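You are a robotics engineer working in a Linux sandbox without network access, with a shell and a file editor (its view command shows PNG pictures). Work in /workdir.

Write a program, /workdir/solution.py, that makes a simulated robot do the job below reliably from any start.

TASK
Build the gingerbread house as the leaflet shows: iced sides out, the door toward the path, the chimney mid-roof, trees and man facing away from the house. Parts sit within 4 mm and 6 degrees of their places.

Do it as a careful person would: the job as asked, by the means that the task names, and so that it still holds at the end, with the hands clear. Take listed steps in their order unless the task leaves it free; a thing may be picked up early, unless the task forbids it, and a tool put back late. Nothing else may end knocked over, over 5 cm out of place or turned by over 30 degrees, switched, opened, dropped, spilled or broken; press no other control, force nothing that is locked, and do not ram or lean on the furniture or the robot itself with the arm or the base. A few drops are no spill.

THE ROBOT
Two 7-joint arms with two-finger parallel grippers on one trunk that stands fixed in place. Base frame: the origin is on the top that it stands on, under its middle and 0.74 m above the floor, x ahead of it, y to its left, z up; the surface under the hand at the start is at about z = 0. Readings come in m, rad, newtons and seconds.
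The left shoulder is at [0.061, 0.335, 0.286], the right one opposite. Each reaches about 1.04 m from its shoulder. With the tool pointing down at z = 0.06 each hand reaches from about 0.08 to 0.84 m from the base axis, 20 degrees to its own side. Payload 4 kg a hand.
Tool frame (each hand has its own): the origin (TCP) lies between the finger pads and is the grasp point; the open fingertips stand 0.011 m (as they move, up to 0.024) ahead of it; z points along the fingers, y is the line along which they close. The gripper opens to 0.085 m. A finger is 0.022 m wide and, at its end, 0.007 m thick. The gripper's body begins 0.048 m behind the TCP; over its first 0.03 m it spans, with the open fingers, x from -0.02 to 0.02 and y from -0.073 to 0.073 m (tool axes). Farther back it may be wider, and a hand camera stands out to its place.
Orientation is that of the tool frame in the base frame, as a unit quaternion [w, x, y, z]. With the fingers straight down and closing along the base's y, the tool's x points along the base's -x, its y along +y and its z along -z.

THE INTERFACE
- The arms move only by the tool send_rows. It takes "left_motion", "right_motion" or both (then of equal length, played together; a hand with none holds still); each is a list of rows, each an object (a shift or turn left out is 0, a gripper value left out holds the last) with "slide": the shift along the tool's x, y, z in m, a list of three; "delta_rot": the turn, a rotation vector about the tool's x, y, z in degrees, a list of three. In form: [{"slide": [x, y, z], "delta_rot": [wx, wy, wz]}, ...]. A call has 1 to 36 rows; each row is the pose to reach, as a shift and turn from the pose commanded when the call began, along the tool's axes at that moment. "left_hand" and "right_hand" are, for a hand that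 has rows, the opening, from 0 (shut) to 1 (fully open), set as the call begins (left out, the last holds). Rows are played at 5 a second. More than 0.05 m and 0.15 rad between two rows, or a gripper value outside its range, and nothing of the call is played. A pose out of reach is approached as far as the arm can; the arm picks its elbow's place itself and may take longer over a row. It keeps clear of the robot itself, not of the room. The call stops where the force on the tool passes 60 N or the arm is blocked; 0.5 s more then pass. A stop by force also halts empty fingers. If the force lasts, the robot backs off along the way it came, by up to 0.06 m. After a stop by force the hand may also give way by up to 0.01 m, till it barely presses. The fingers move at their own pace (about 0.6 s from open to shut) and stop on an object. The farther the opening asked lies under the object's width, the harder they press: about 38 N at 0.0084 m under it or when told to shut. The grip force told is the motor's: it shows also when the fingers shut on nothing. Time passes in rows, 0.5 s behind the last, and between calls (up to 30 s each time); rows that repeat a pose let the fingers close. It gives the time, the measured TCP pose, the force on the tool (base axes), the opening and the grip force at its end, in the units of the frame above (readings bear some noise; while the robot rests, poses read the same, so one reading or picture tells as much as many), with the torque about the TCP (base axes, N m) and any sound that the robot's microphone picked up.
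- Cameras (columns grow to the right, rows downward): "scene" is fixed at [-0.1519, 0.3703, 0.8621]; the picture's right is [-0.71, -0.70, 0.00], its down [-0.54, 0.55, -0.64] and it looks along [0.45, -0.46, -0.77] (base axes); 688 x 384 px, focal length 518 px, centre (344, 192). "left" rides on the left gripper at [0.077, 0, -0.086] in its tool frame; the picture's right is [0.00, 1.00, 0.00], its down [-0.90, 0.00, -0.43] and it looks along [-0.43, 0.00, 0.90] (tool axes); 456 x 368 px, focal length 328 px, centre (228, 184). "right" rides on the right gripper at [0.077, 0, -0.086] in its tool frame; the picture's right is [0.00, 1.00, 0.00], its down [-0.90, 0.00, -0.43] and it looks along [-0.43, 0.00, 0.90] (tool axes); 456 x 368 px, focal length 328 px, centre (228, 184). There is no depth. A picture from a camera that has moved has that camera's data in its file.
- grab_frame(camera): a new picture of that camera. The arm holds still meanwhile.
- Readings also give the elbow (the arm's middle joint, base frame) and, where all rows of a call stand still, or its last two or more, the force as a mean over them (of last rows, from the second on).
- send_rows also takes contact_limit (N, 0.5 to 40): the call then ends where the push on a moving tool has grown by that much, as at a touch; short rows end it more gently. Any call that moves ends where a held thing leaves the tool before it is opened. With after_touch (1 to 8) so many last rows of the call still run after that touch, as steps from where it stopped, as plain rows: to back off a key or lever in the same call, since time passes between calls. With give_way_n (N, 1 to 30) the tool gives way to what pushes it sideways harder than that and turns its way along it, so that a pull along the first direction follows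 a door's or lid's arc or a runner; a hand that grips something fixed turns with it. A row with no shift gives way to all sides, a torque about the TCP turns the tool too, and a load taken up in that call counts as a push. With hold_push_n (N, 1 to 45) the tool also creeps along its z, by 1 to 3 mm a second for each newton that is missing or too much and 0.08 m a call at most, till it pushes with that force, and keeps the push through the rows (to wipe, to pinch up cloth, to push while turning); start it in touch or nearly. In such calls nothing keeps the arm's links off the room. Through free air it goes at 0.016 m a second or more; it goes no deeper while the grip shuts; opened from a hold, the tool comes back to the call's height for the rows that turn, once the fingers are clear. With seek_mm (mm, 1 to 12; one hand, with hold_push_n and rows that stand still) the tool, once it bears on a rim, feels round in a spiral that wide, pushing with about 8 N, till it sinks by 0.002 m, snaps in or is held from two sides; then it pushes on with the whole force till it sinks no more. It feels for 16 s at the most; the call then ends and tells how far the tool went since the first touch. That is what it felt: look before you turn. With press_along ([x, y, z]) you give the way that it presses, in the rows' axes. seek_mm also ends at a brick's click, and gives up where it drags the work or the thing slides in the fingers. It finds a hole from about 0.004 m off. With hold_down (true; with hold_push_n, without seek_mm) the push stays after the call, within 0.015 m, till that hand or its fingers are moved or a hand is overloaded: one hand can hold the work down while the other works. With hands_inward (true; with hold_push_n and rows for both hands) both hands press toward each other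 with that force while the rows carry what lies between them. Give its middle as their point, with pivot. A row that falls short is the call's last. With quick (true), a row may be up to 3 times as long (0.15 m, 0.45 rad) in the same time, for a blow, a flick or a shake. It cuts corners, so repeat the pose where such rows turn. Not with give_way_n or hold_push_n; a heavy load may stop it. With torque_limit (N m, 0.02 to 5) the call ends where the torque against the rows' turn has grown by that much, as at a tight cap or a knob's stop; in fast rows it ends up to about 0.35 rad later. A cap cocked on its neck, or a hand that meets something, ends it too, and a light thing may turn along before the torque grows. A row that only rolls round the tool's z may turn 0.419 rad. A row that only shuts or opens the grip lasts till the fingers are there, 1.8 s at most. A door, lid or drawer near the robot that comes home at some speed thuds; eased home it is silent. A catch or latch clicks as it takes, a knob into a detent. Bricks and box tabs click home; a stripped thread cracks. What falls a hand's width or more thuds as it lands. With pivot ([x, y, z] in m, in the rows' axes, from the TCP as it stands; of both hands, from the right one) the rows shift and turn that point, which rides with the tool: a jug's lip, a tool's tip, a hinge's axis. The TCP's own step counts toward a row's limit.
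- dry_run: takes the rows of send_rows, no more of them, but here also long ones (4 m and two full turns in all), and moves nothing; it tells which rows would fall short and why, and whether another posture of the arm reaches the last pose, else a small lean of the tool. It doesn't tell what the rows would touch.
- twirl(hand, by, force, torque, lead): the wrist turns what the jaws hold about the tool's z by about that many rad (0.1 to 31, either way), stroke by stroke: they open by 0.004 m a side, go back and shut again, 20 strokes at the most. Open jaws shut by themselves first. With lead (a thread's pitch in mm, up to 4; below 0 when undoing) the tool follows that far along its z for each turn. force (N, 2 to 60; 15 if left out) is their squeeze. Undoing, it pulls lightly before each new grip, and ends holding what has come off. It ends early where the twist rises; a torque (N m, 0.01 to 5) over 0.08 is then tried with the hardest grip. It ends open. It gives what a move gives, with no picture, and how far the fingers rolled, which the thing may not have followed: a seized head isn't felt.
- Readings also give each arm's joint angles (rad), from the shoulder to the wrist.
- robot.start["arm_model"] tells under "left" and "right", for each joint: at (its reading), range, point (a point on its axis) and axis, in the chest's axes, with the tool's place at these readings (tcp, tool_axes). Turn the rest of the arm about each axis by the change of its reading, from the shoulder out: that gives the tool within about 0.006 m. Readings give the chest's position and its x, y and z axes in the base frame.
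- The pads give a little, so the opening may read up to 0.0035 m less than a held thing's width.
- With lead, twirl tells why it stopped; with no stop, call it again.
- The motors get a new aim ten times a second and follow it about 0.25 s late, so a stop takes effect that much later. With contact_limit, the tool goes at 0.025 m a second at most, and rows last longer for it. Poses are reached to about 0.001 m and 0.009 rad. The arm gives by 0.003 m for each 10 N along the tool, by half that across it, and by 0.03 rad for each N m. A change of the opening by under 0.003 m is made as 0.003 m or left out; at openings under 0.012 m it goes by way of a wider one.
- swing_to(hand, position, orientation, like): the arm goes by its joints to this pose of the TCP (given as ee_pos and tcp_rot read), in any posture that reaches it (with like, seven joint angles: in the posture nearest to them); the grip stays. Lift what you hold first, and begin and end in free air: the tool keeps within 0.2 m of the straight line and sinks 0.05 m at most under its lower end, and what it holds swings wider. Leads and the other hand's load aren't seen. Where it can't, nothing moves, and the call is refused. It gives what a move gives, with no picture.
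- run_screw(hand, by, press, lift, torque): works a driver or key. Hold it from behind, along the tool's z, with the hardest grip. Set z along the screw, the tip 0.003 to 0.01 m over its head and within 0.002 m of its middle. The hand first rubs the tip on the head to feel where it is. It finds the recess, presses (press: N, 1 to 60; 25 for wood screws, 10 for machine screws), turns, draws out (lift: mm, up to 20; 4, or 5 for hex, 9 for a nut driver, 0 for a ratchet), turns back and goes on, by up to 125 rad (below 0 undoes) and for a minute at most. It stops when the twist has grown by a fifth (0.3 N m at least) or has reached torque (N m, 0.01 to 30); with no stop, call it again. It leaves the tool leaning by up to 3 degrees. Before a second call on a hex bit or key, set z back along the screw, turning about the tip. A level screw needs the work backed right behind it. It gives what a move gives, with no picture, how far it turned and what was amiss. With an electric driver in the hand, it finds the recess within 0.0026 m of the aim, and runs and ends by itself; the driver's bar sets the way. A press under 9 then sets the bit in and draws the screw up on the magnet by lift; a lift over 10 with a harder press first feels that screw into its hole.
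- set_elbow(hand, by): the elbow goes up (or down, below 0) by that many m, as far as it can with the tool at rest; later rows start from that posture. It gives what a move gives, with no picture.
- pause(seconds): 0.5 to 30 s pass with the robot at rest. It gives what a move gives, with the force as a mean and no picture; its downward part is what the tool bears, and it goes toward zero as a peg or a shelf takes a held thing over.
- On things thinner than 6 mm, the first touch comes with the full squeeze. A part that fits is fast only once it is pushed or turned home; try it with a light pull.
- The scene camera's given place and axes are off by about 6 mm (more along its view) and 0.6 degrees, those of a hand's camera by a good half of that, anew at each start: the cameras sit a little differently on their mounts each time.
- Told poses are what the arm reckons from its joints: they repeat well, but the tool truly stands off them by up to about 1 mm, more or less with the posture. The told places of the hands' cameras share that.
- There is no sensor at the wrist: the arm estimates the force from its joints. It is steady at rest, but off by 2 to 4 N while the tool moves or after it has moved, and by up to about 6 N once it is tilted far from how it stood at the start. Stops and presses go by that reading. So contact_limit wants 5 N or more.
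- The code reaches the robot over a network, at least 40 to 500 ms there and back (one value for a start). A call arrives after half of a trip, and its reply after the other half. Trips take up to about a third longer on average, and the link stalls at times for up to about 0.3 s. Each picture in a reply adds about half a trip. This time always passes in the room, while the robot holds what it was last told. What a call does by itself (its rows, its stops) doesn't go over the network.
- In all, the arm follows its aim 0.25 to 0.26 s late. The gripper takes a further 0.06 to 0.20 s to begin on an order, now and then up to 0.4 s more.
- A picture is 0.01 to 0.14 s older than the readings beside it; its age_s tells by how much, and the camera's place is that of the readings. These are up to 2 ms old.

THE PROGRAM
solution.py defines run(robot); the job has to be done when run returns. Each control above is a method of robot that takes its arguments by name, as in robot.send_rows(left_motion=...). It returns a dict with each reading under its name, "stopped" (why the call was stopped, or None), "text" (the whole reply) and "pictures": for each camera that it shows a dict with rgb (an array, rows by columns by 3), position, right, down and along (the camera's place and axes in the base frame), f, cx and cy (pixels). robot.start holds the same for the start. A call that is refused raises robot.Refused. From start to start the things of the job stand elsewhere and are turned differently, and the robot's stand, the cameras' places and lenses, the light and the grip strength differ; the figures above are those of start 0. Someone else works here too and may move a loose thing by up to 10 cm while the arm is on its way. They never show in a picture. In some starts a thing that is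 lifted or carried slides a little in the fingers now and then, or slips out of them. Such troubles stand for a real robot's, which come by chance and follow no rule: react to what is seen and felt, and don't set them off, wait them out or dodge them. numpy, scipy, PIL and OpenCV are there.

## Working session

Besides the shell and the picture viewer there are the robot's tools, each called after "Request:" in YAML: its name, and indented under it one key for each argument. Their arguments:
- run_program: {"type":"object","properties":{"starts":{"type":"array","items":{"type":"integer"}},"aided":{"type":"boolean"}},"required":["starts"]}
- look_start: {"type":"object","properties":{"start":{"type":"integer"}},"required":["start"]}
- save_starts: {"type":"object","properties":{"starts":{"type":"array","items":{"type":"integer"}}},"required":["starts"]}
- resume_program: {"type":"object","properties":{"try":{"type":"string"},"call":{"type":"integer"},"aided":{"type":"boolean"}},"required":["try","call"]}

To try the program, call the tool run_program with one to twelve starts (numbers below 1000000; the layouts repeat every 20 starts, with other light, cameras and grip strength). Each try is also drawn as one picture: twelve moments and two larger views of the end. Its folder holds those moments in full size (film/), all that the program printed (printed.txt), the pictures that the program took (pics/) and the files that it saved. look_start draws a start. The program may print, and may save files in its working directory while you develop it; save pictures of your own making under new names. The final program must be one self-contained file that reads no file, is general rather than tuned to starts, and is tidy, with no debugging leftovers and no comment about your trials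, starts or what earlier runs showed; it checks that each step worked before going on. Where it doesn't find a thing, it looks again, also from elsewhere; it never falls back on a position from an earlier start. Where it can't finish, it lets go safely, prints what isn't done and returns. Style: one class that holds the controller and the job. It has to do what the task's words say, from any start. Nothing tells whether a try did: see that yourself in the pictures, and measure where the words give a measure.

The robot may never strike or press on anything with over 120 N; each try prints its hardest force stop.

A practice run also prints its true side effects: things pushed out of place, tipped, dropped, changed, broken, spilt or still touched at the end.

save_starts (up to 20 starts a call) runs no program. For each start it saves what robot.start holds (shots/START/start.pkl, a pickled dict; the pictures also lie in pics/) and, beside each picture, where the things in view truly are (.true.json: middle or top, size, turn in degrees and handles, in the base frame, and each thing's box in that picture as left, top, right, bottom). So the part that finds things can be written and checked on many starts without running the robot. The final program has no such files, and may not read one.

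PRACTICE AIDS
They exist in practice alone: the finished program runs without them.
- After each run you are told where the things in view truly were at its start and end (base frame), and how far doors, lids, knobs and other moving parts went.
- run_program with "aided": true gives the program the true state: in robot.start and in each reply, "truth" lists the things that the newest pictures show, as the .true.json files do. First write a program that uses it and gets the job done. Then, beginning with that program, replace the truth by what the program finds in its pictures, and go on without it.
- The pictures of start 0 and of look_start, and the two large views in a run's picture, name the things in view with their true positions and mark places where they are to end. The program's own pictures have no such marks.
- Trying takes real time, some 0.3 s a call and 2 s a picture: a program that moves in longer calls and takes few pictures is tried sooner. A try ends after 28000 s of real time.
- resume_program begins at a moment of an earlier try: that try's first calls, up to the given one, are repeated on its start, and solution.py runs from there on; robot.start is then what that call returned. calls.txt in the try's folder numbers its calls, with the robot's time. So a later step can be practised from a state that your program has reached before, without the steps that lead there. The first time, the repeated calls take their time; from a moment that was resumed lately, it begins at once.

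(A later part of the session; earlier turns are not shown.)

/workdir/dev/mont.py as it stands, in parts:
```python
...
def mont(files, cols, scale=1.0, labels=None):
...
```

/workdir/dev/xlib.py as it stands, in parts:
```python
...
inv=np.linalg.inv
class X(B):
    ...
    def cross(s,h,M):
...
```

View /workdir/view/a.png

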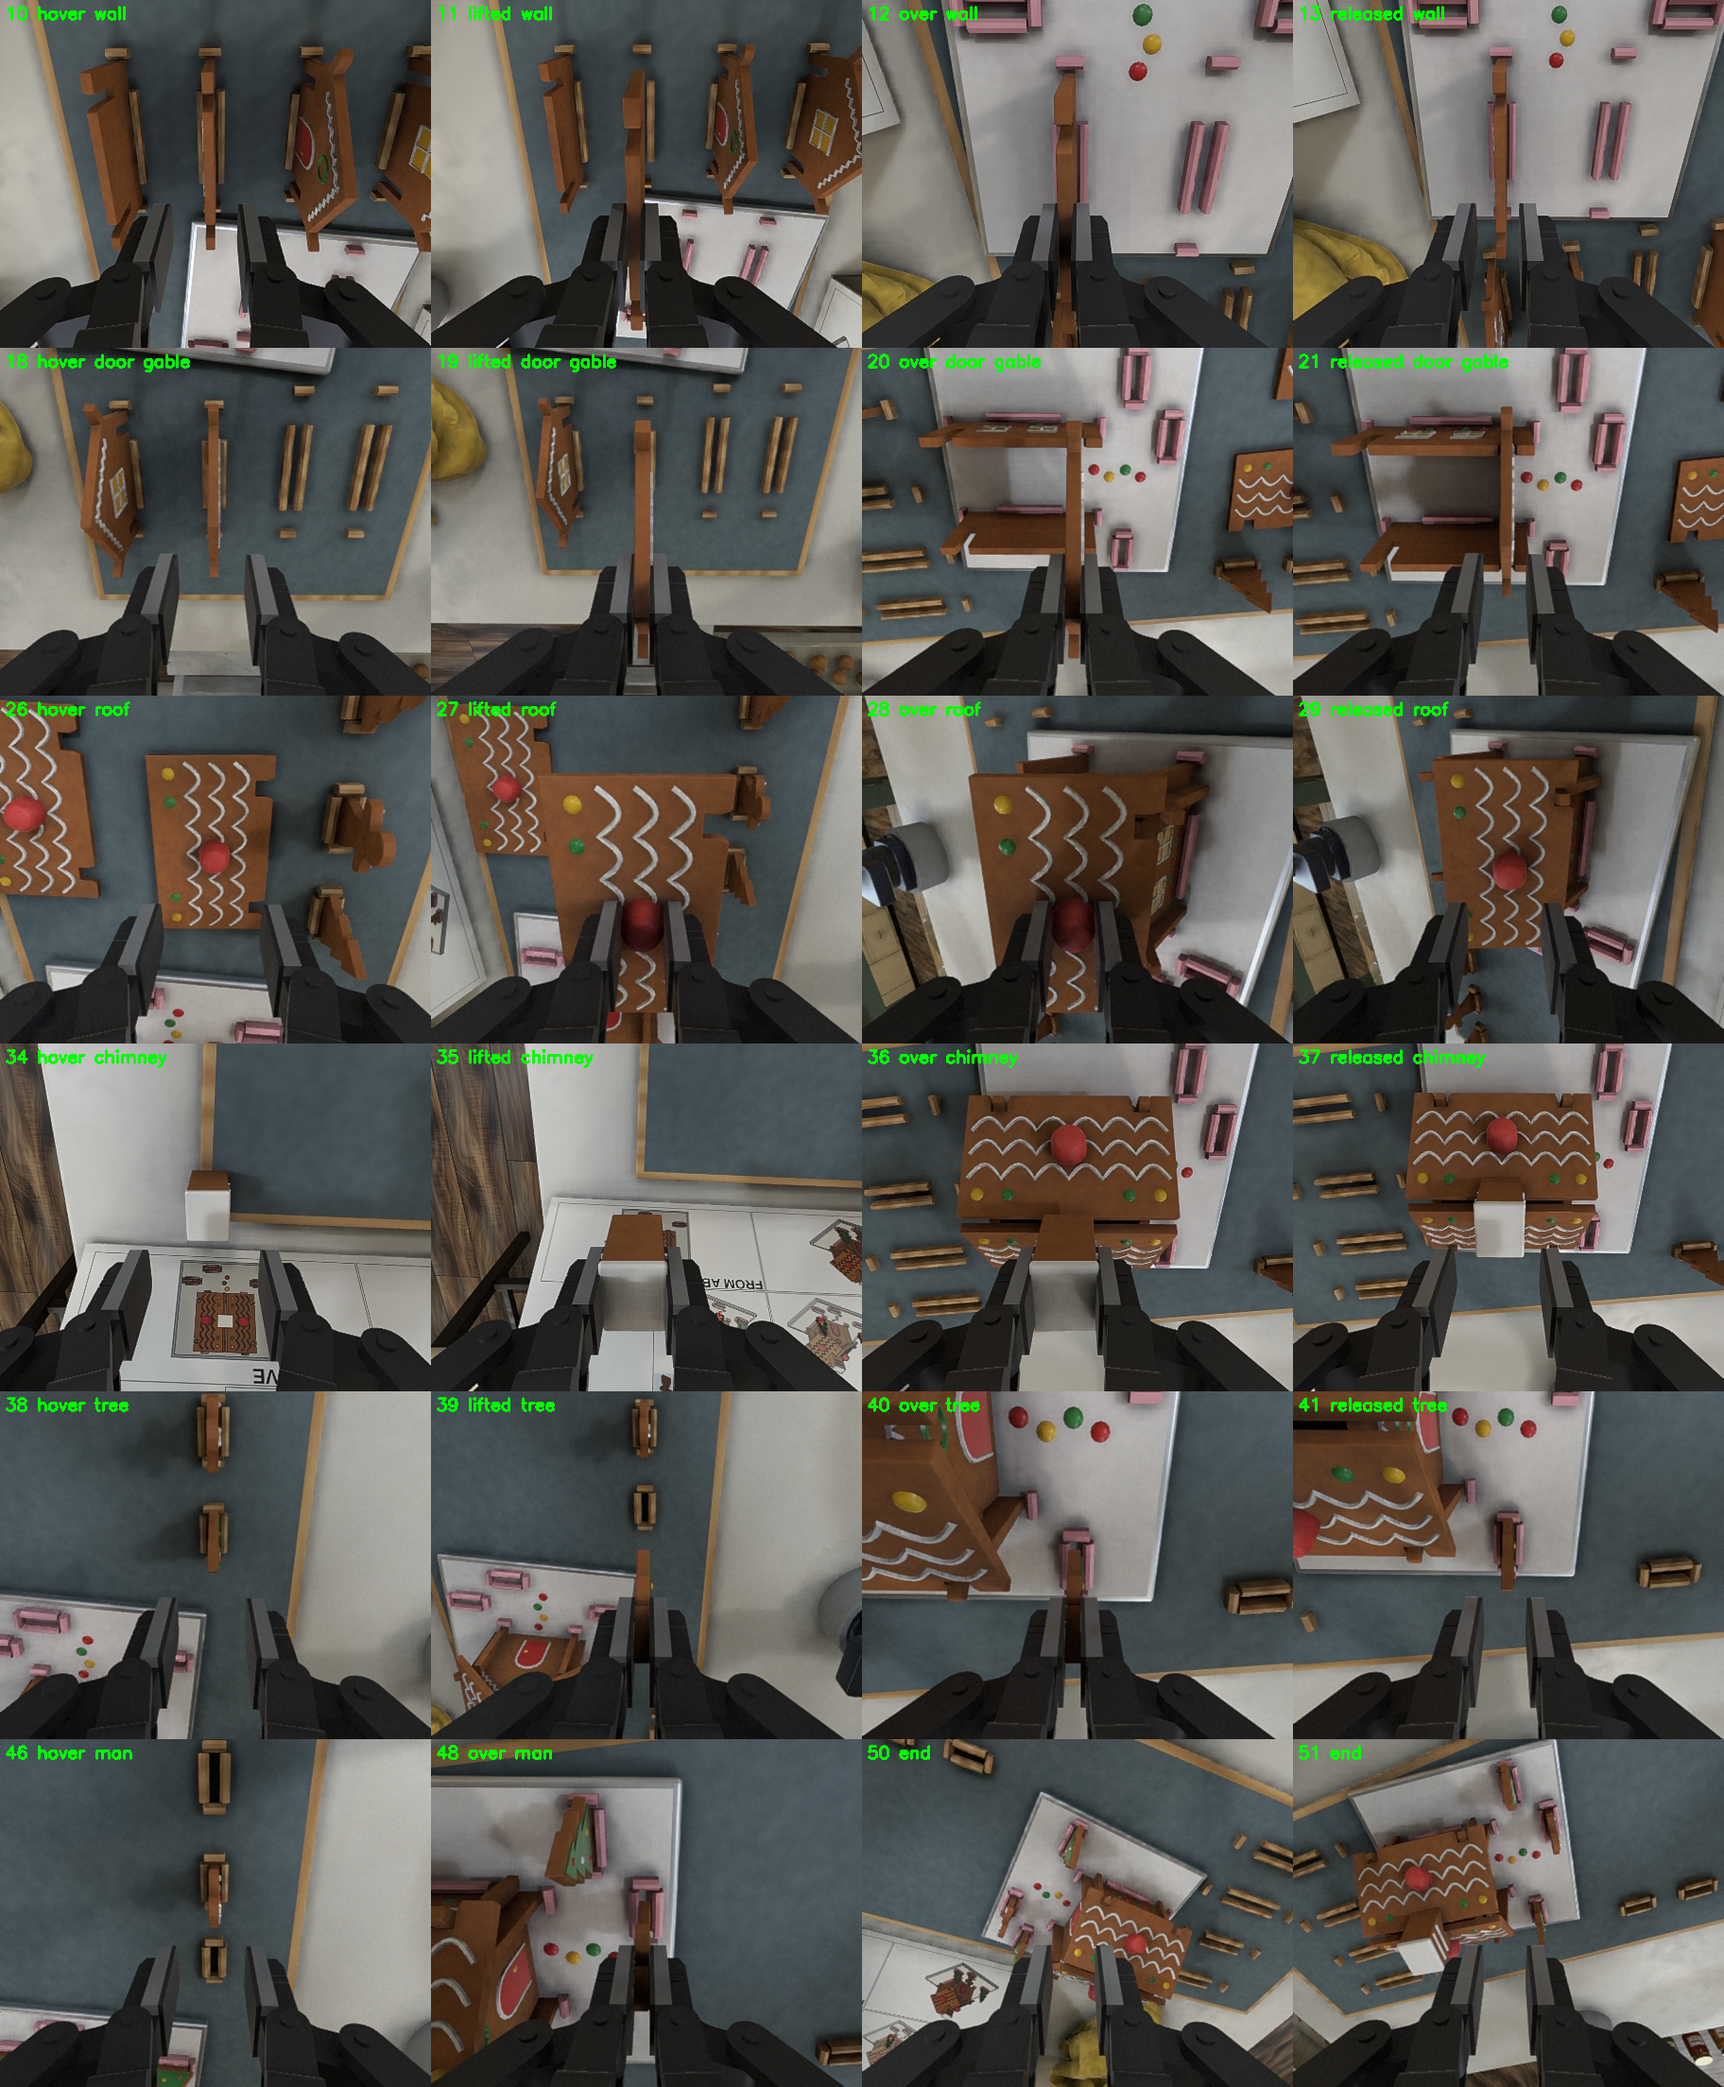

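```bash
cd /workdir; cat dev/rect.py; python3 - <<'E'
import pickle
for r in ['003','004','005','006','014','015']:
    S=pickle.load(open(f'runs/{r}_start0/shots.pkl','rb'))
    print(r,[(i,s['tag'],s['cam'][0]) for i,s in enumerate(S)])
E
python3 -m dev.show runs/015_start0 "range(12)" 4 1
```

```text
from dev.calib0 import *
from dev.mont import mont
CAL=pickle.load(open('dev/cal0.pkl','rb'))
def C(k): return cam(S[k],CAL[S[k]['cam']])
def Rz(d): return Rot.from_euler('z',d,degrees=True).as_matrix()
def rect(k,O,U,V,ur,vr,sc=8,grid=10,c=None,rgb=None):
    c=c or C(k); rgb=S[k]['pic']['rgb'] if rgb is None else rgb
    us=np.arange(ur[0]*sc,ur[1]*sc)/sc; vs=np.arange(vr[1]*sc,vr[0]*sc,-1)/sc
    uu,vv=np.meshgrid(us,vs); P=np.array(O)+(uu[...,None]*U+vv[...,None]*V)/1000
    uv=proj(c,P.reshape(-1,3)).reshape(uu.shape+(2,)).astype(np.float32)
    im=cv2.remap(rgb[...,::-1].copy(),uv[...,0],uv[...,1],cv2.INTER_CUBIC)
    im=(255*(im/255.)**0.75).astype(np.uint8)
    o=im.copy()
    for u in range(int(np.ceil(ur[0]/grid))*grid,ur[1],grid):
        x=int((u-ur[0])*sc); cv2.line(o,(x,0),(x,9999),(255,255,0),1); cv2.putText(im,str(u),(x-8,12),0,0.4,(0,255,255),1)
    for v in range(int(np.ceil(vr[0]/grid))*grid,vr[1],grid):
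        y=int((vr[1]-v)*sc); cv2.line(o,(0,y),(9999,y),(255,255,0),1); cv2.putText(im,str(v),(0,y+4),0,0.4,(0,255,255),1)
    return cv2.addWeighted(im,0.7,o,0.3,0)
003 [(0, 'leaf', 'r'), (1, 'leaf', 'r'), (2, 'leaf', 'r'), (3, 'leaf', 'r'), (4, 'leaf', 'r'), (5, 'leaf', 'r'), (6, 'leaf', 'r'), (7, 'leaf', 'r'), (8, 'cake', 'l'), (9, 'racks', 'l'), (10, 'racks', 'l'), (11, 'racks', 'l'), (12, 'racks', 'l'), (13, 'roofs', 'r')]
004 [(0, 'cake', 'l'), (1, 'cake', 'l'), (2, 'cake', 'l'), (3, 'cake', 'l'), (4, 'cake', 'l'), (5, 'cake', 'l'), (6, 'cake', 'l'), (7, 'cake', 'l'), (8, 'cake', 'l'), (9, 'cake', 'l'), (10, 'cake', 'l'), (11, 'cake', 'l'), (12, 'gable back', 'l'), (13, 'wall back', 'l'), (14, 'wall side', 'l'), (15, 'gable side', 'l'), (16, 'wall front', 'l'), (17, 'finger 0.0513', 'l'), (18, 'finger 0.0253', 'l'), (19, 'finger 0.0123', 'l'), (20, 'finger 0.0068', 'l'), (21, 'finger 0.0000', 'l'), (22, 'roof', 'r'), (23, 'chim', 'r'), (24, 'roof', 'r'), (25, 'chim', 'r'), (26, 'roof', 'r'), (27, 'chim', 'r'), (28, 'trees', 'r'), (29, 'trees', 'r'), (30, 'trees', 'r'), (31, 'trees', 'r'), (32, 'roof', 'r')]
005 [(0, '', 'l'), (1, 'pre', 'l'), (2, 'closed', 'l'), (3, 'lifted', 'l'), (4, 'over', 'l'), (5, 'over', 'l'), (6, 'observer', 'r'), (7, 'in', 'l'), (8, 'observer', 'r'), (9, 'after', 'l'), (10, 'observer', 'r')]
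006 [(0, 'survey', 'l'), (1, 'survey', 'l'), (2, 'survey', 'l'), (3, 'survey', 'l'), (4, 'survey', 'l'), (5, 'survey', 'r'), (6, 'survey', 'r'), (7, 'survey', 'r'), (8, 'survey', 'r'), (9, 'survey', 'r'), (10, 'hover wall', 'r'), (11, 'lifted wall', 'r'), (12, 'over wall', 'r'), (13, 'seated wall', 'r'), (14, 'released wall', 'r'), (15, 'hover wall', 'r'), (16, 'lifted wall', 'r'), (17, 'over wall', 'r'), (18, 'seated wall', 'r'), (19, 'released wall', 'r'), (20, 'hover door gable', 'l'), (21, 'lifted door gable', 'l'), (22, 'over door gable', 'l'), (23, 'seated door gable', 'l'), (24, 'released door gable', 'l'), (25, 'hover window gable', 'l'), (26, 'lifted window gable', 'l'), (27, 'over window gable', 'l'), (28, 'seated window gable', 'l'), (29, 'released window gable', 'l'), (30, 'hover roof', 'l'), (31, 'lifted roof', 'l'), (32, 'over roof', 'l'), (33, 'seated roof', 'l'), (34, 'released roof', 'l'), (35, 'hover roof', 'r'), (36, 'lifted roof', 'r'), (37, 'over roof', 'r'), (38, 'seated roof', 'r'), (39, 'released roof', 'r'), (40, 'hover chimney', 'l'), (41, 'lifted chimney', 'l'), (42, 'over chimney', 'l'), (43, 'seated chimney', 'l'), (44, 'released chimney', 'l'), (45, 'hover tree', 'l'), (46, 'lifted tree', 'l'), (47, 'over tree', 'l'), (48, 'seated tree', 'l'), (49, 'released tree', 'l'), (50, 'hover tree', 'l'), (51, 'lifted tree', 'l'), (52, 'over tree', 'l'), (53, 'seated tree', 'l'), (54, 'released tree', 'l'), (55, 'hover man', 'l'), (56, 'lifted man', 'l'), (57, 'over man', 'l'), (58, 'seated man', 'l'), (59, 'released man', 'l'), (60, 'end', 'l'), (61, 'end', 'l'), (62, 'end', 'l')]
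014 [(0, '90 6', 'r'), (1, '270 85', 'r'), (2, '270 45', 'r'), (3, '270 20', 'r'), (4, '270 6', 'r'), (5, '180 6', 'r'), (6, '180 85', 'r'), (7, 'own 85', 'l'), (8, 'own 60', 'l'), (9, 'own 40', 'l'), (10, 'own 26', 'l'), (11, 'own 16', 'l'), (12, 'own 6', 'l'), (13, 'own 0', 'l'), (14, 'far', 'r')]
015 [(0, 's', 'l'), (1, 's', 'l'), (2, 'tree', 'r'), (3, 'man', 'r'), (4, 'chimney', 'r'), (5, 'wall', 'r'), (6, 'door', 'r'), (7, 'window', 'r')]Traceback (most recent call last):
  File "<frozen runpy>", line 203, in _run_module_as_main
  File "<frozen runpy>", line 88, in _run_code
  File "/workdir/dev/show.py", line 5, in <module>
    cv2.imwrite('view/a.png',mont([S[i]['pic']['rgb'][...,::-1].copy() for i in idx],int(sys.argv[3]) if len(sys.argv)>3 else 4,float(sys.argv[4]) if len(sys.argv)>4 else 1,[f"{i} {S[i]['tag']}" for i in idx]))
                                   ~^^^
IndexError: list index out of range
```

View /workdir/view/a.png

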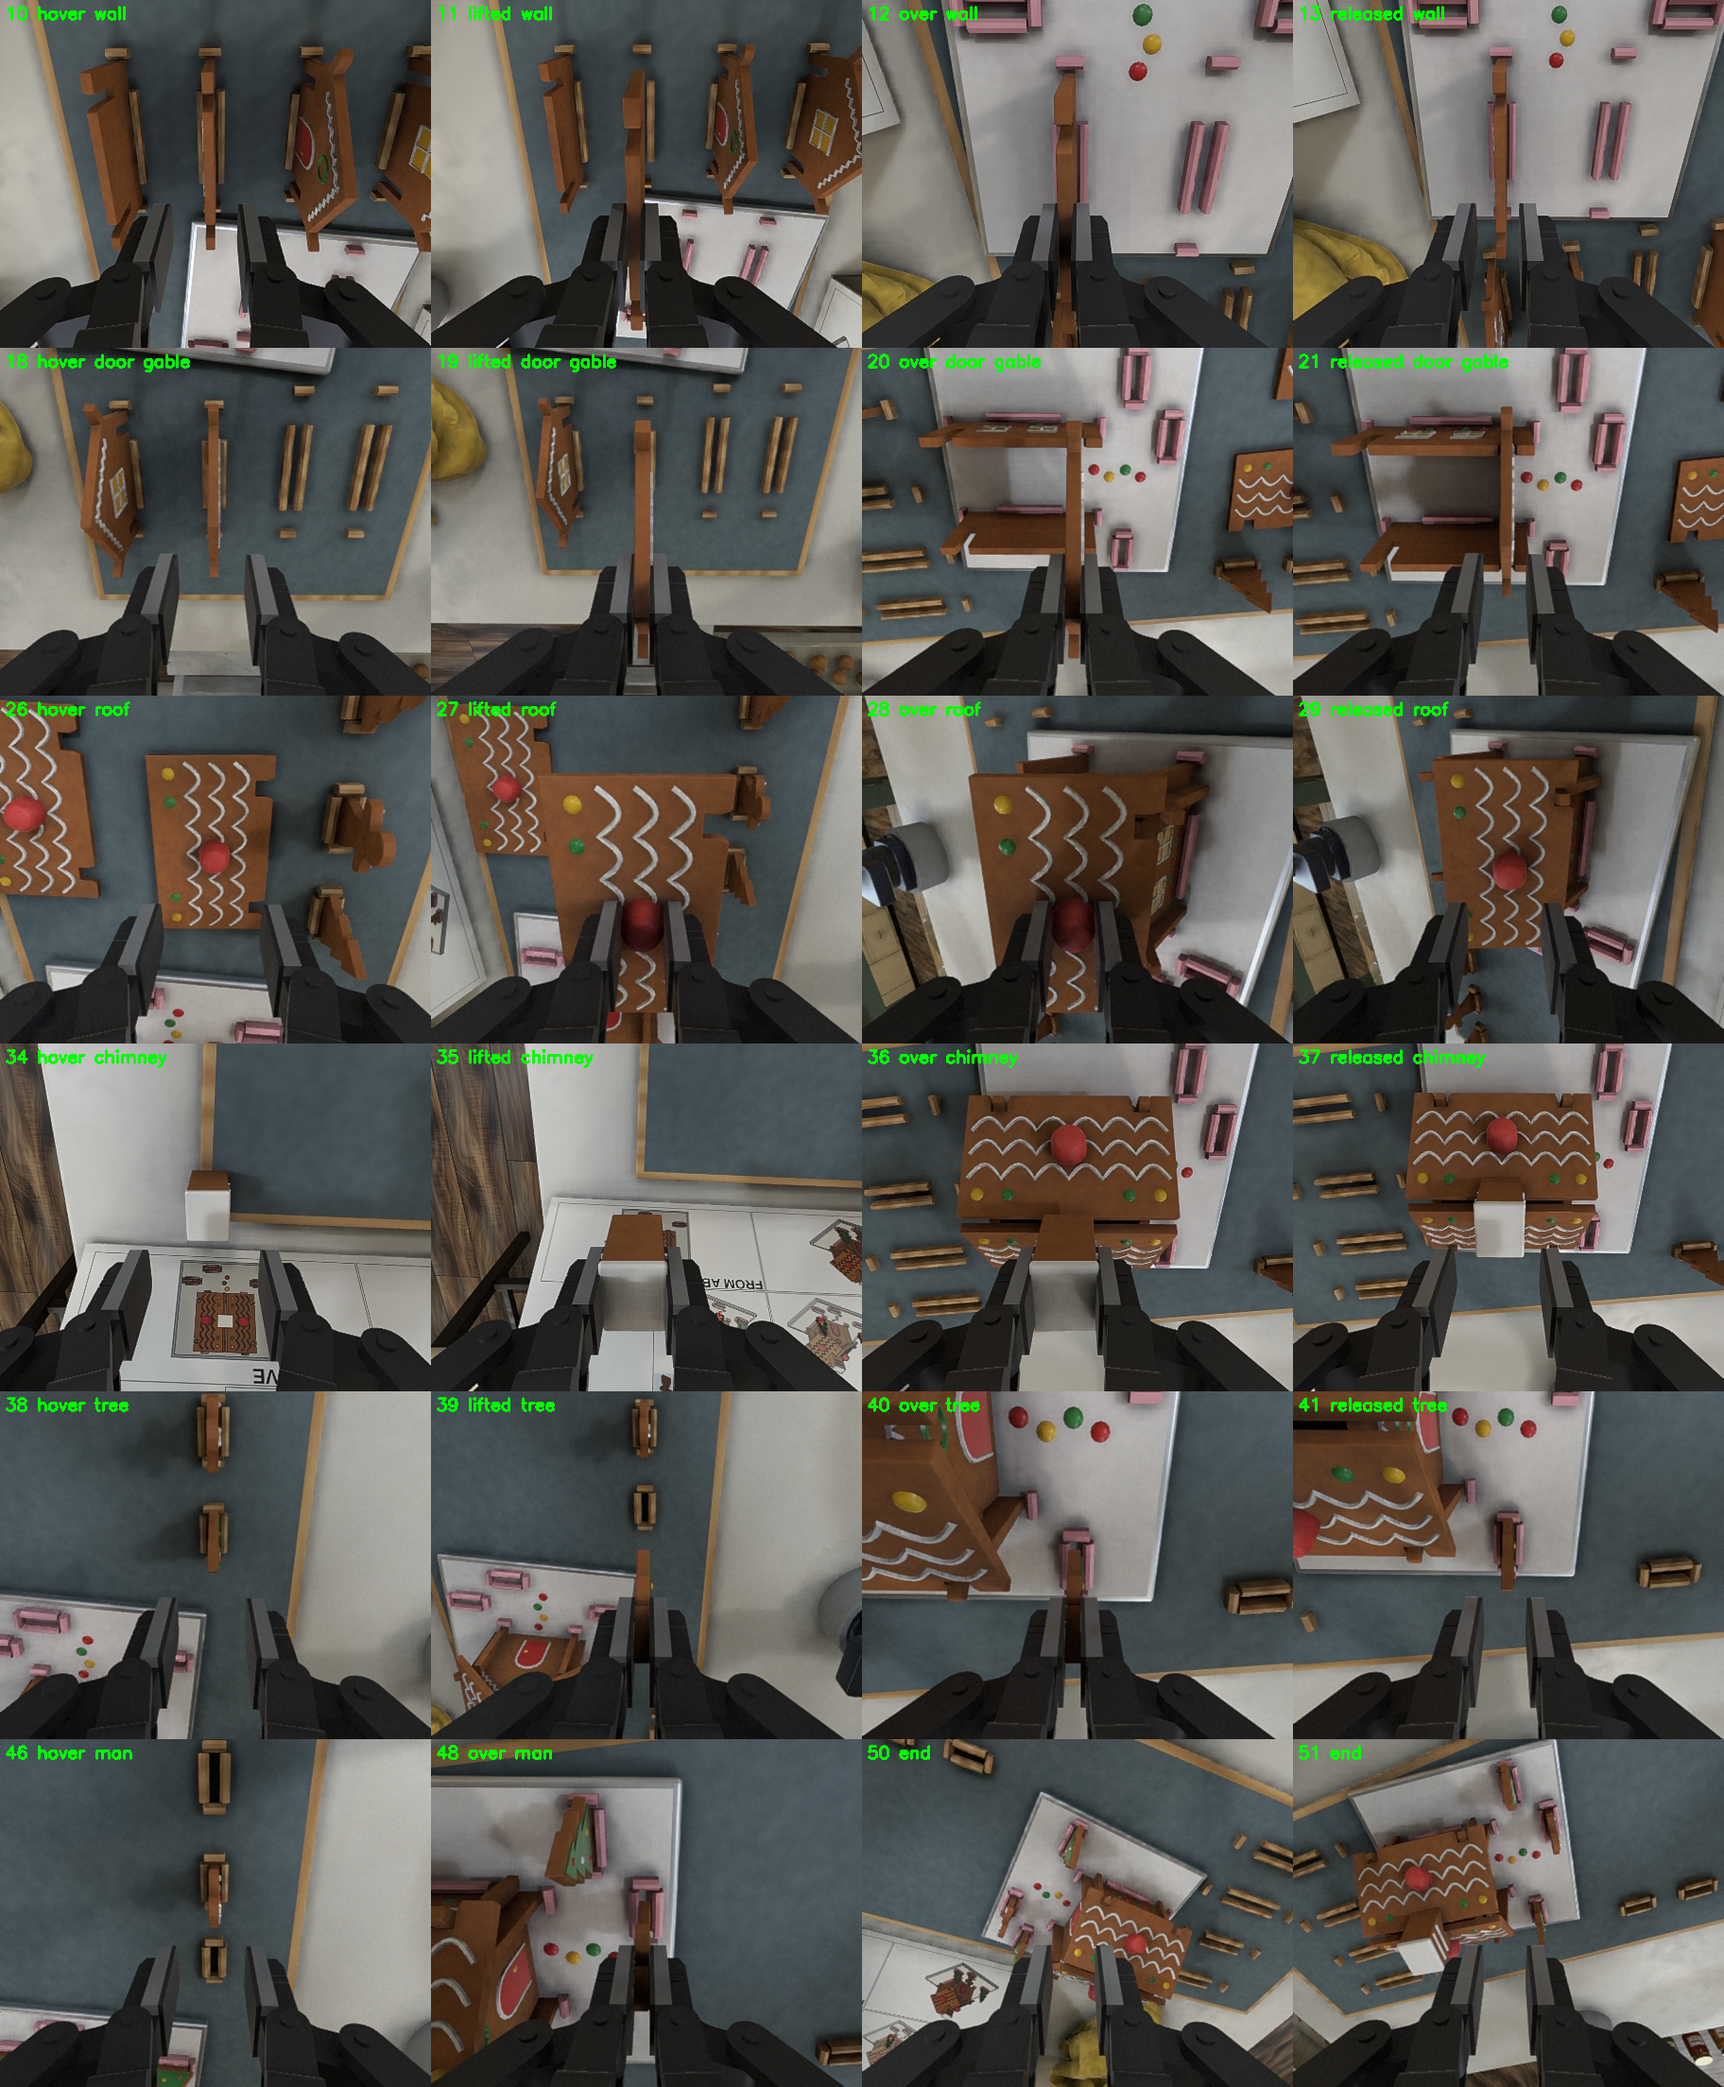

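```bash
mkdir -p /workdir/src; cd /workdir; cat > src/a_geometry.py <<'E'
"""Builds the gingerbread house of the leaflet with two arms and their hand cameras.

The parts are found by fitting their shapes to pictures, taken with a light grip, measured
again in the hand and set into their slots under a force limit. Lengths are in mm, angles in
degrees, and a pose is a 4 x 4 matrix. A part's frame has its origin in the middle of its
lower edge, x along that edge, z up and the iced side toward -y. The cake board's frame lies
in the middle of its top, with the path toward -y.
"""
from functools import lru_cache
from itertools import product
from types import SimpleNamespace

import cv2
import numpy as np
from numpy.linalg import inv, norm
from scipy.spatial import cKDTree
from scipy.spatial.transform import Rotation

# ---------------------------------------------------------------- poses


def frame(rotation=None, origin=(0, 0, 0)):
    pose = np.eye(4)
    if rotation is not None:
        pose[:3, :3] = rotation
    pose[:3, 3] = origin
    return pose


def shift(x=0.0, y=0.0, z=0.0):
    return frame(None, (x, y, z))


def turn(x=0.0, y=0.0, z=0.0):
    """The pose turned by the rotation vector (x, y, z)."""
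    return frame(Rotation.from_rotvec((x, y, z), degrees=True).as_matrix())


def nudge(step):
    """The pose of six numbers: a shift and a rotation vector."""
    return shift(*step[:3]) @ turn(*step[3:])


def offset(pose, other):
    """The six numbers that lead from pose to other, in the axes of pose."""
    change = inv(pose) @ other
    return np.r_[change[:3, 3], Rotation.from_matrix(change[:3, :3]).as_rotvec(degrees=True)]


def moved(pose, points):
    return np.asarray(points, float) @ pose[:3, :3].T + pose[:3, 3]


def between(pose, other, length, angle=6.0):
    """Poses along the straight way to other, at most length and angle apart."""
    step = offset(pose, other)
    count = int(max(norm(step[:3]) / length, norm(step[3:]) / angle)) + 1
    return [pose @ nudge(step * (i + 1) / count) for i in range(count)]


DOWN = turn(y=180)

E
cat > src/b_shapes.py <<'E'
# ---------------------------------------------------------------- shapes

BROWN, WHITE, RED, GREEN, YELLOW, PINK, TAN, SLATE, BLACK, UNKNOWN = range(10)


def loft(rings, colour):
    """The faces of a solid whose cross-sections are rings, each anticlockwise seen from the first."""
    rings = np.array(rings, float)
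    sides = [np.array([a[i], b[i], b[i + 1], a[i + 1]])
             for a, b in zip(rings, rings[1:]) for i in range(-1, len(a) - 1)]
    return [(corners, colour) for corners in [rings[0], rings[-1][::-1]] + sides]


def at_depth(outline, y):
    return np.insert(np.array(outline, float), 1, y, axis=1)


def prism(outline, colour=BROWN, front=-3.0, back=3.0):
    return loft([at_depth(outline, front), at_depth(outline, back)], colour)


def mirrored(half):
    return list(half) + [(-x, z) for x, z in half[::-1] if x]


def rectangle(x0, x1, z0, z1):
    return [(x0, z0), (x1, z0), (x1, z1), (x0, z1)]


def arc(x, z, radius, start=0.0, end=330.0, count=12):
    angles = np.radians(np.linspace(start, end, count))
    return list(np.c_[x + radius * np.cos(angles), z + radius * np.sin(angles)])


def block(x0, x1, y0, y1, z0, z1, colour):
    return prism(rectangle(x0, x1, z0, z1), colour, y0, y1)


def icing(outline, colour, y=-3.5):
    return [(at_depth(outline, y), colour)]


def piping(line, width=2.2, y=-3.8):
    """A white line of icing through these points."""
    line = np.array(line, float)
    side = np.gradient(line, axis=0) @ [[0, -1], [1, 0]]
    side *= width / 2 / norm(side, axis=1, keepdims=True)
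    return icing(np.r_[line + side, (line - side)[::-1]], WHITE, y)


def candy(x, z, radius, colour, y=-3.0):
    return loft([at_depth(arc(x, z, radius * r), y - radius * h) for r, h in ((.5, .6), (.9, .3), (1, 0))], colour)


def placed(pose, faces):
    return [(moved(pose, corners), colour) for corners, colour in faces]


def window(x, z, half):
    panes = [icing(rectangle(x + a, x + a + half - 2, z + b, z + b + half - 2), YELLOW, -4.0)[0]
             for a, b in product((1 - half, 1), repeat=2)]
    return icing(rectangle(x - half - 1, x + half + 1, z - half - 1, z + half + 1), WHITE) + panes


def wall_faces():
    faces = prism(mirrored([(55, 0), (55, 62.5), (45.6, 62.5), (43.6, 58.5), (43.6, 31.5),
                            (36.4, 31.5), (36.4, 58.5), (34.4, 62.5)]))
    for x in range(-24, 25, 12):
        faces += candy(x, 17, 2.4, GREEN if x % 24 else RED)
    return faces + window(-16, 36, 9) + window(16, 36, 9)


def gable_faces(door):
    faces = prism(mirrored([(32.4, 0), (34.4, 4), (34.4, 32.5), (41.6, 32.5), (41.6, 4), (43.6, 0), (50, 0),
                            (50, 51.5), (60.3, 64), (56.7, 67.5), (52.7, 65.3), (47.9, 60), (0, 100)]))
    faces += piping([(39, 59), (0, 89)], 3.5) + piping([(0, 89), (-39, 59)], 3.5)
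    if not door:
        return faces + window(0, 46, 13)
    return (faces + icing([(-13, 10), (13, 10)] + arc(0, 36, 13, 0, 180, 7), WHITE)
            + icing([(-11, 12), (11, 12)] + arc(0, 36, 11, 0, 180, 7), RED, -4.0)
            + icing(arc(0, 68, 8.3), GREEN) + icing(arc(0, 68, 5.7), BROWN, -4.0))


def roof_faces():
    faces = prism(mirrored([(34, 0), (35.5, 3), (35.5, 10.5), (44.5, 10.5), (44.5, 3), (46, 0), (58, 0), (58, 72)]))
    faces += loft([at_depth(arc(0, 34, r), y) for r, y in ((6, -19), (8.6, -16), (9.2, -11), (9.2, -3))], RED)
    for side in (-1, 1):
        faces += candy(32 * side, 60, 3.6, GREEN) + candy(48 * side, 60, 3.6, YELLOW)
    along = np.linspace(0, 1, 7)
    for z, x in product((24, 36, 48), np.arange(-52, 52, 20.8)):
        faces += piping(np.c_[x + 20.8 * along, z - 7 * np.sin(np.pi * along)])
    return faces


def chimney_faces():
    faces = prism(mirrored([(14.3, 0), (14.3, 39)]) + [(-14.3, 0.01), (0, 12)][1:], BROWN, -12, 12)
    stripes = [icing(rectangle(-12.6, 12.6, z - 1, z + 1), WHITE, -12.5)[0] for z in (21.7, 31.7)]
    return faces + stripes + placed(turn(z=180), stripes) + block(-15, 15, -13, 13, 38.8, 42, WHITE)


def tree_faces():
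    return (prism(mirrored([(14, 0), (14, 12), (20, 12), (11, 30), (16, 30), (6.5, 46), (11, 46), (0, 66)]))
            + icing(mirrored([(17, 14), (8.5, 31), (13, 31.5), (4.5, 47), (8.5, 47.5), (0, 62)]), GREEN))


def man_faces():
    faces = prism(mirrored([(14, 0), (14, 12), (13, 16), (8, 28.5), (8, 33.3), (16.5, 32.7), (19.4, 37), (17.3, 41),
                            (5.5, 44.5), *arc(0, 51.5, 8.3, -30, 60, 4), (0, 59.8)]))
    for z in (26.8, 32.8, 38.8):
        faces += candy(0, z, 1.9, RED)
    for line in ([(0, 12.6), (0, 21)], [(14.4, 34.7), (14.4, 40.6)], [(-14.4, 34.7), (-14.4, 40.6)],
                 [(-4, 50), (0, 48), (4, 50)]):
        faces += piping(line, 1.8)
    return faces


def slot_faces(pose, length, stop, colour):
    """Two rails of that length for a plate to stand between, with a stop at either end."""
    def rail(near, half):
        return prism([(near, 0), (near + 5, 0), (near + 5, 9), (near + 2, 9), (near, 6)], colour, -half, half)

    half = placed(turn(z=90), rail(3.75, length / 2)) + rail(stop, 7)
    return placed(pose, half + placed(turn(z=180), half))


SLOTS = {"wall": [shift(38, 31) @ turn(z=90), shift(-38, 31) @ turn(z=-90)],
         "tree": [shift(-72, -51.5), shift(72, -51.5)], "man": [shift(30, -81.5)]}
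PATH = {RED: [(3, -22), (-3, -61)], YELLOW: [(-3, -35)], GREEN: [(3, -48)]}


def cake_faces():
    faces = block(-100, 100, -100, 100, -10, 0, WHITE)
    for kind, slots in SLOTS.items():
        for slot in slots:
            faces += slot_faces(slot, *((56, 55.7) if kind == "wall" else (28, 14.7)), PINK)
    for colour, spots in PATH.items():
        for x, y in spots:
            faces += placed(turn(x=-90), candy(x, y, 4.5, colour, 0))
    return faces


def make_shape(faces):
    """Faces with their normals, and points along their edges with the two normals that meet there."""
    normals = np.array([np.cross(corners, np.roll(corners, -1, axis=0)).sum(axis=0) for corners, _ in faces])
    normals /= norm(normals, axis=1, keepdims=True)
    edges = {}
    for (corners, _), normal in zip(faces, normals):
        for ends in zip(corners, np.roll(corners, -1, axis=0)):
            edges.setdefault(frozenset(tuple(end.round(2)) for end in ends), list(ends)).append(normal)
    marks = []
    for a, b, *meeting in edges.values():
        count = int(np.ceil(norm(b - a) / 3))
        marks += [(a + (b - a) * (i + 0.5) / count, (b - a) / norm(b - a), meeting[0], meeting[-1],
                   np.full(3, norm(b - a) / count)) for i in range(count)]
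    marks = np.array(marks)
    corners = np.concatenate([corners for corners, _ in faces])
    return SimpleNamespace(faces=faces, normals=normals, colours=np.array([colour for _, colour in faces]),
                           corners=corners, first=np.cumsum([0] + [len(c) for c, _ in faces]),
                           middle=(corners.min(axis=0) + corners.max(axis=0)) / 2, edge_points=marks[:, 0],
                           edge_ways=marks[:, 1], edge_normals=marks[:, 2:4], edge_lengths=marks[:, 4, 0])


def gripper_blocks(opening):
    """The hand as boxes in the tool frame, rows of (x0, x1, y0, y1, z0, z1); the pads come first."""
    a = opening / 2
    tip = fingertip(opening)
    elbow = np.array([np.interp(opening, (6, 45, 85), y) for y in ((65, 70, 73), (-68, -78, -90))])
    knee = np.array([a + 33, tip - 47])
    finger = [(-11, 11, a, a + 7.5, tip - 38, tip), (-7.5, 7.5, a + 7, a + 14, tip - 40, tip - 6),
              (-18, 18, a + 1, a + 20, -75, tip - 38)]
    for start, end in ((np.array([a + 14, tip - 39]), knee), (knee, (knee + elbow) / 2), ((knee + elbow) / 2, elbow)):
        finger.append((-18, 18, start[0], end[0] + 1, -100, start[1]))
    both = [box for x0, x1, y0, y1, z0, z1 in finger for box in ((x0, x1, y0, y1, z0, z1), (x0, x1, -y1, -y0, z0, z1))]
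    return np.array(both + [(-20, 20, -42, 42, -100, -50), (-38, 38, -38, 38, -140, -100), (-56, -30, -16, 16, -124, -84),
                            (30, 100, -13, 13, -125, -84), (-46, 75, -46, 46, -170, -138), (-46, 46, -46, 46, -330, -170)])


def fingertip(opening):
    """How far the fingertips stand ahead of the grasp point."""
    return np.sqrt(57.2 ** 2 - (opening / 2 - 4.9) ** 2) - 32.7

E
cat > dev/t3.py <<'E'
import pickle,cv2,numpy as np
from dev.mont import mont
S=pickle.load(open('runs/015_start0/shots.pkl','rb')); S4=pickle.load(open('runs/004_start0/shots.pkl','rb')); S6=pickle.load(open('runs/006_start0/shots.pkl','rb'))
ims=[S[i]['pic']['rgb'][...,::-1].copy() for i in (2,3,4,5,6,7)]+[S4[i]['pic']['rgb'][...,::-1].copy() for i in (6,8,10,11,28,32)]
cv2.imwrite('view/a.png',mont(ims,4,1))
E
python3 -m dev.t3
```

```text
(no output)
```

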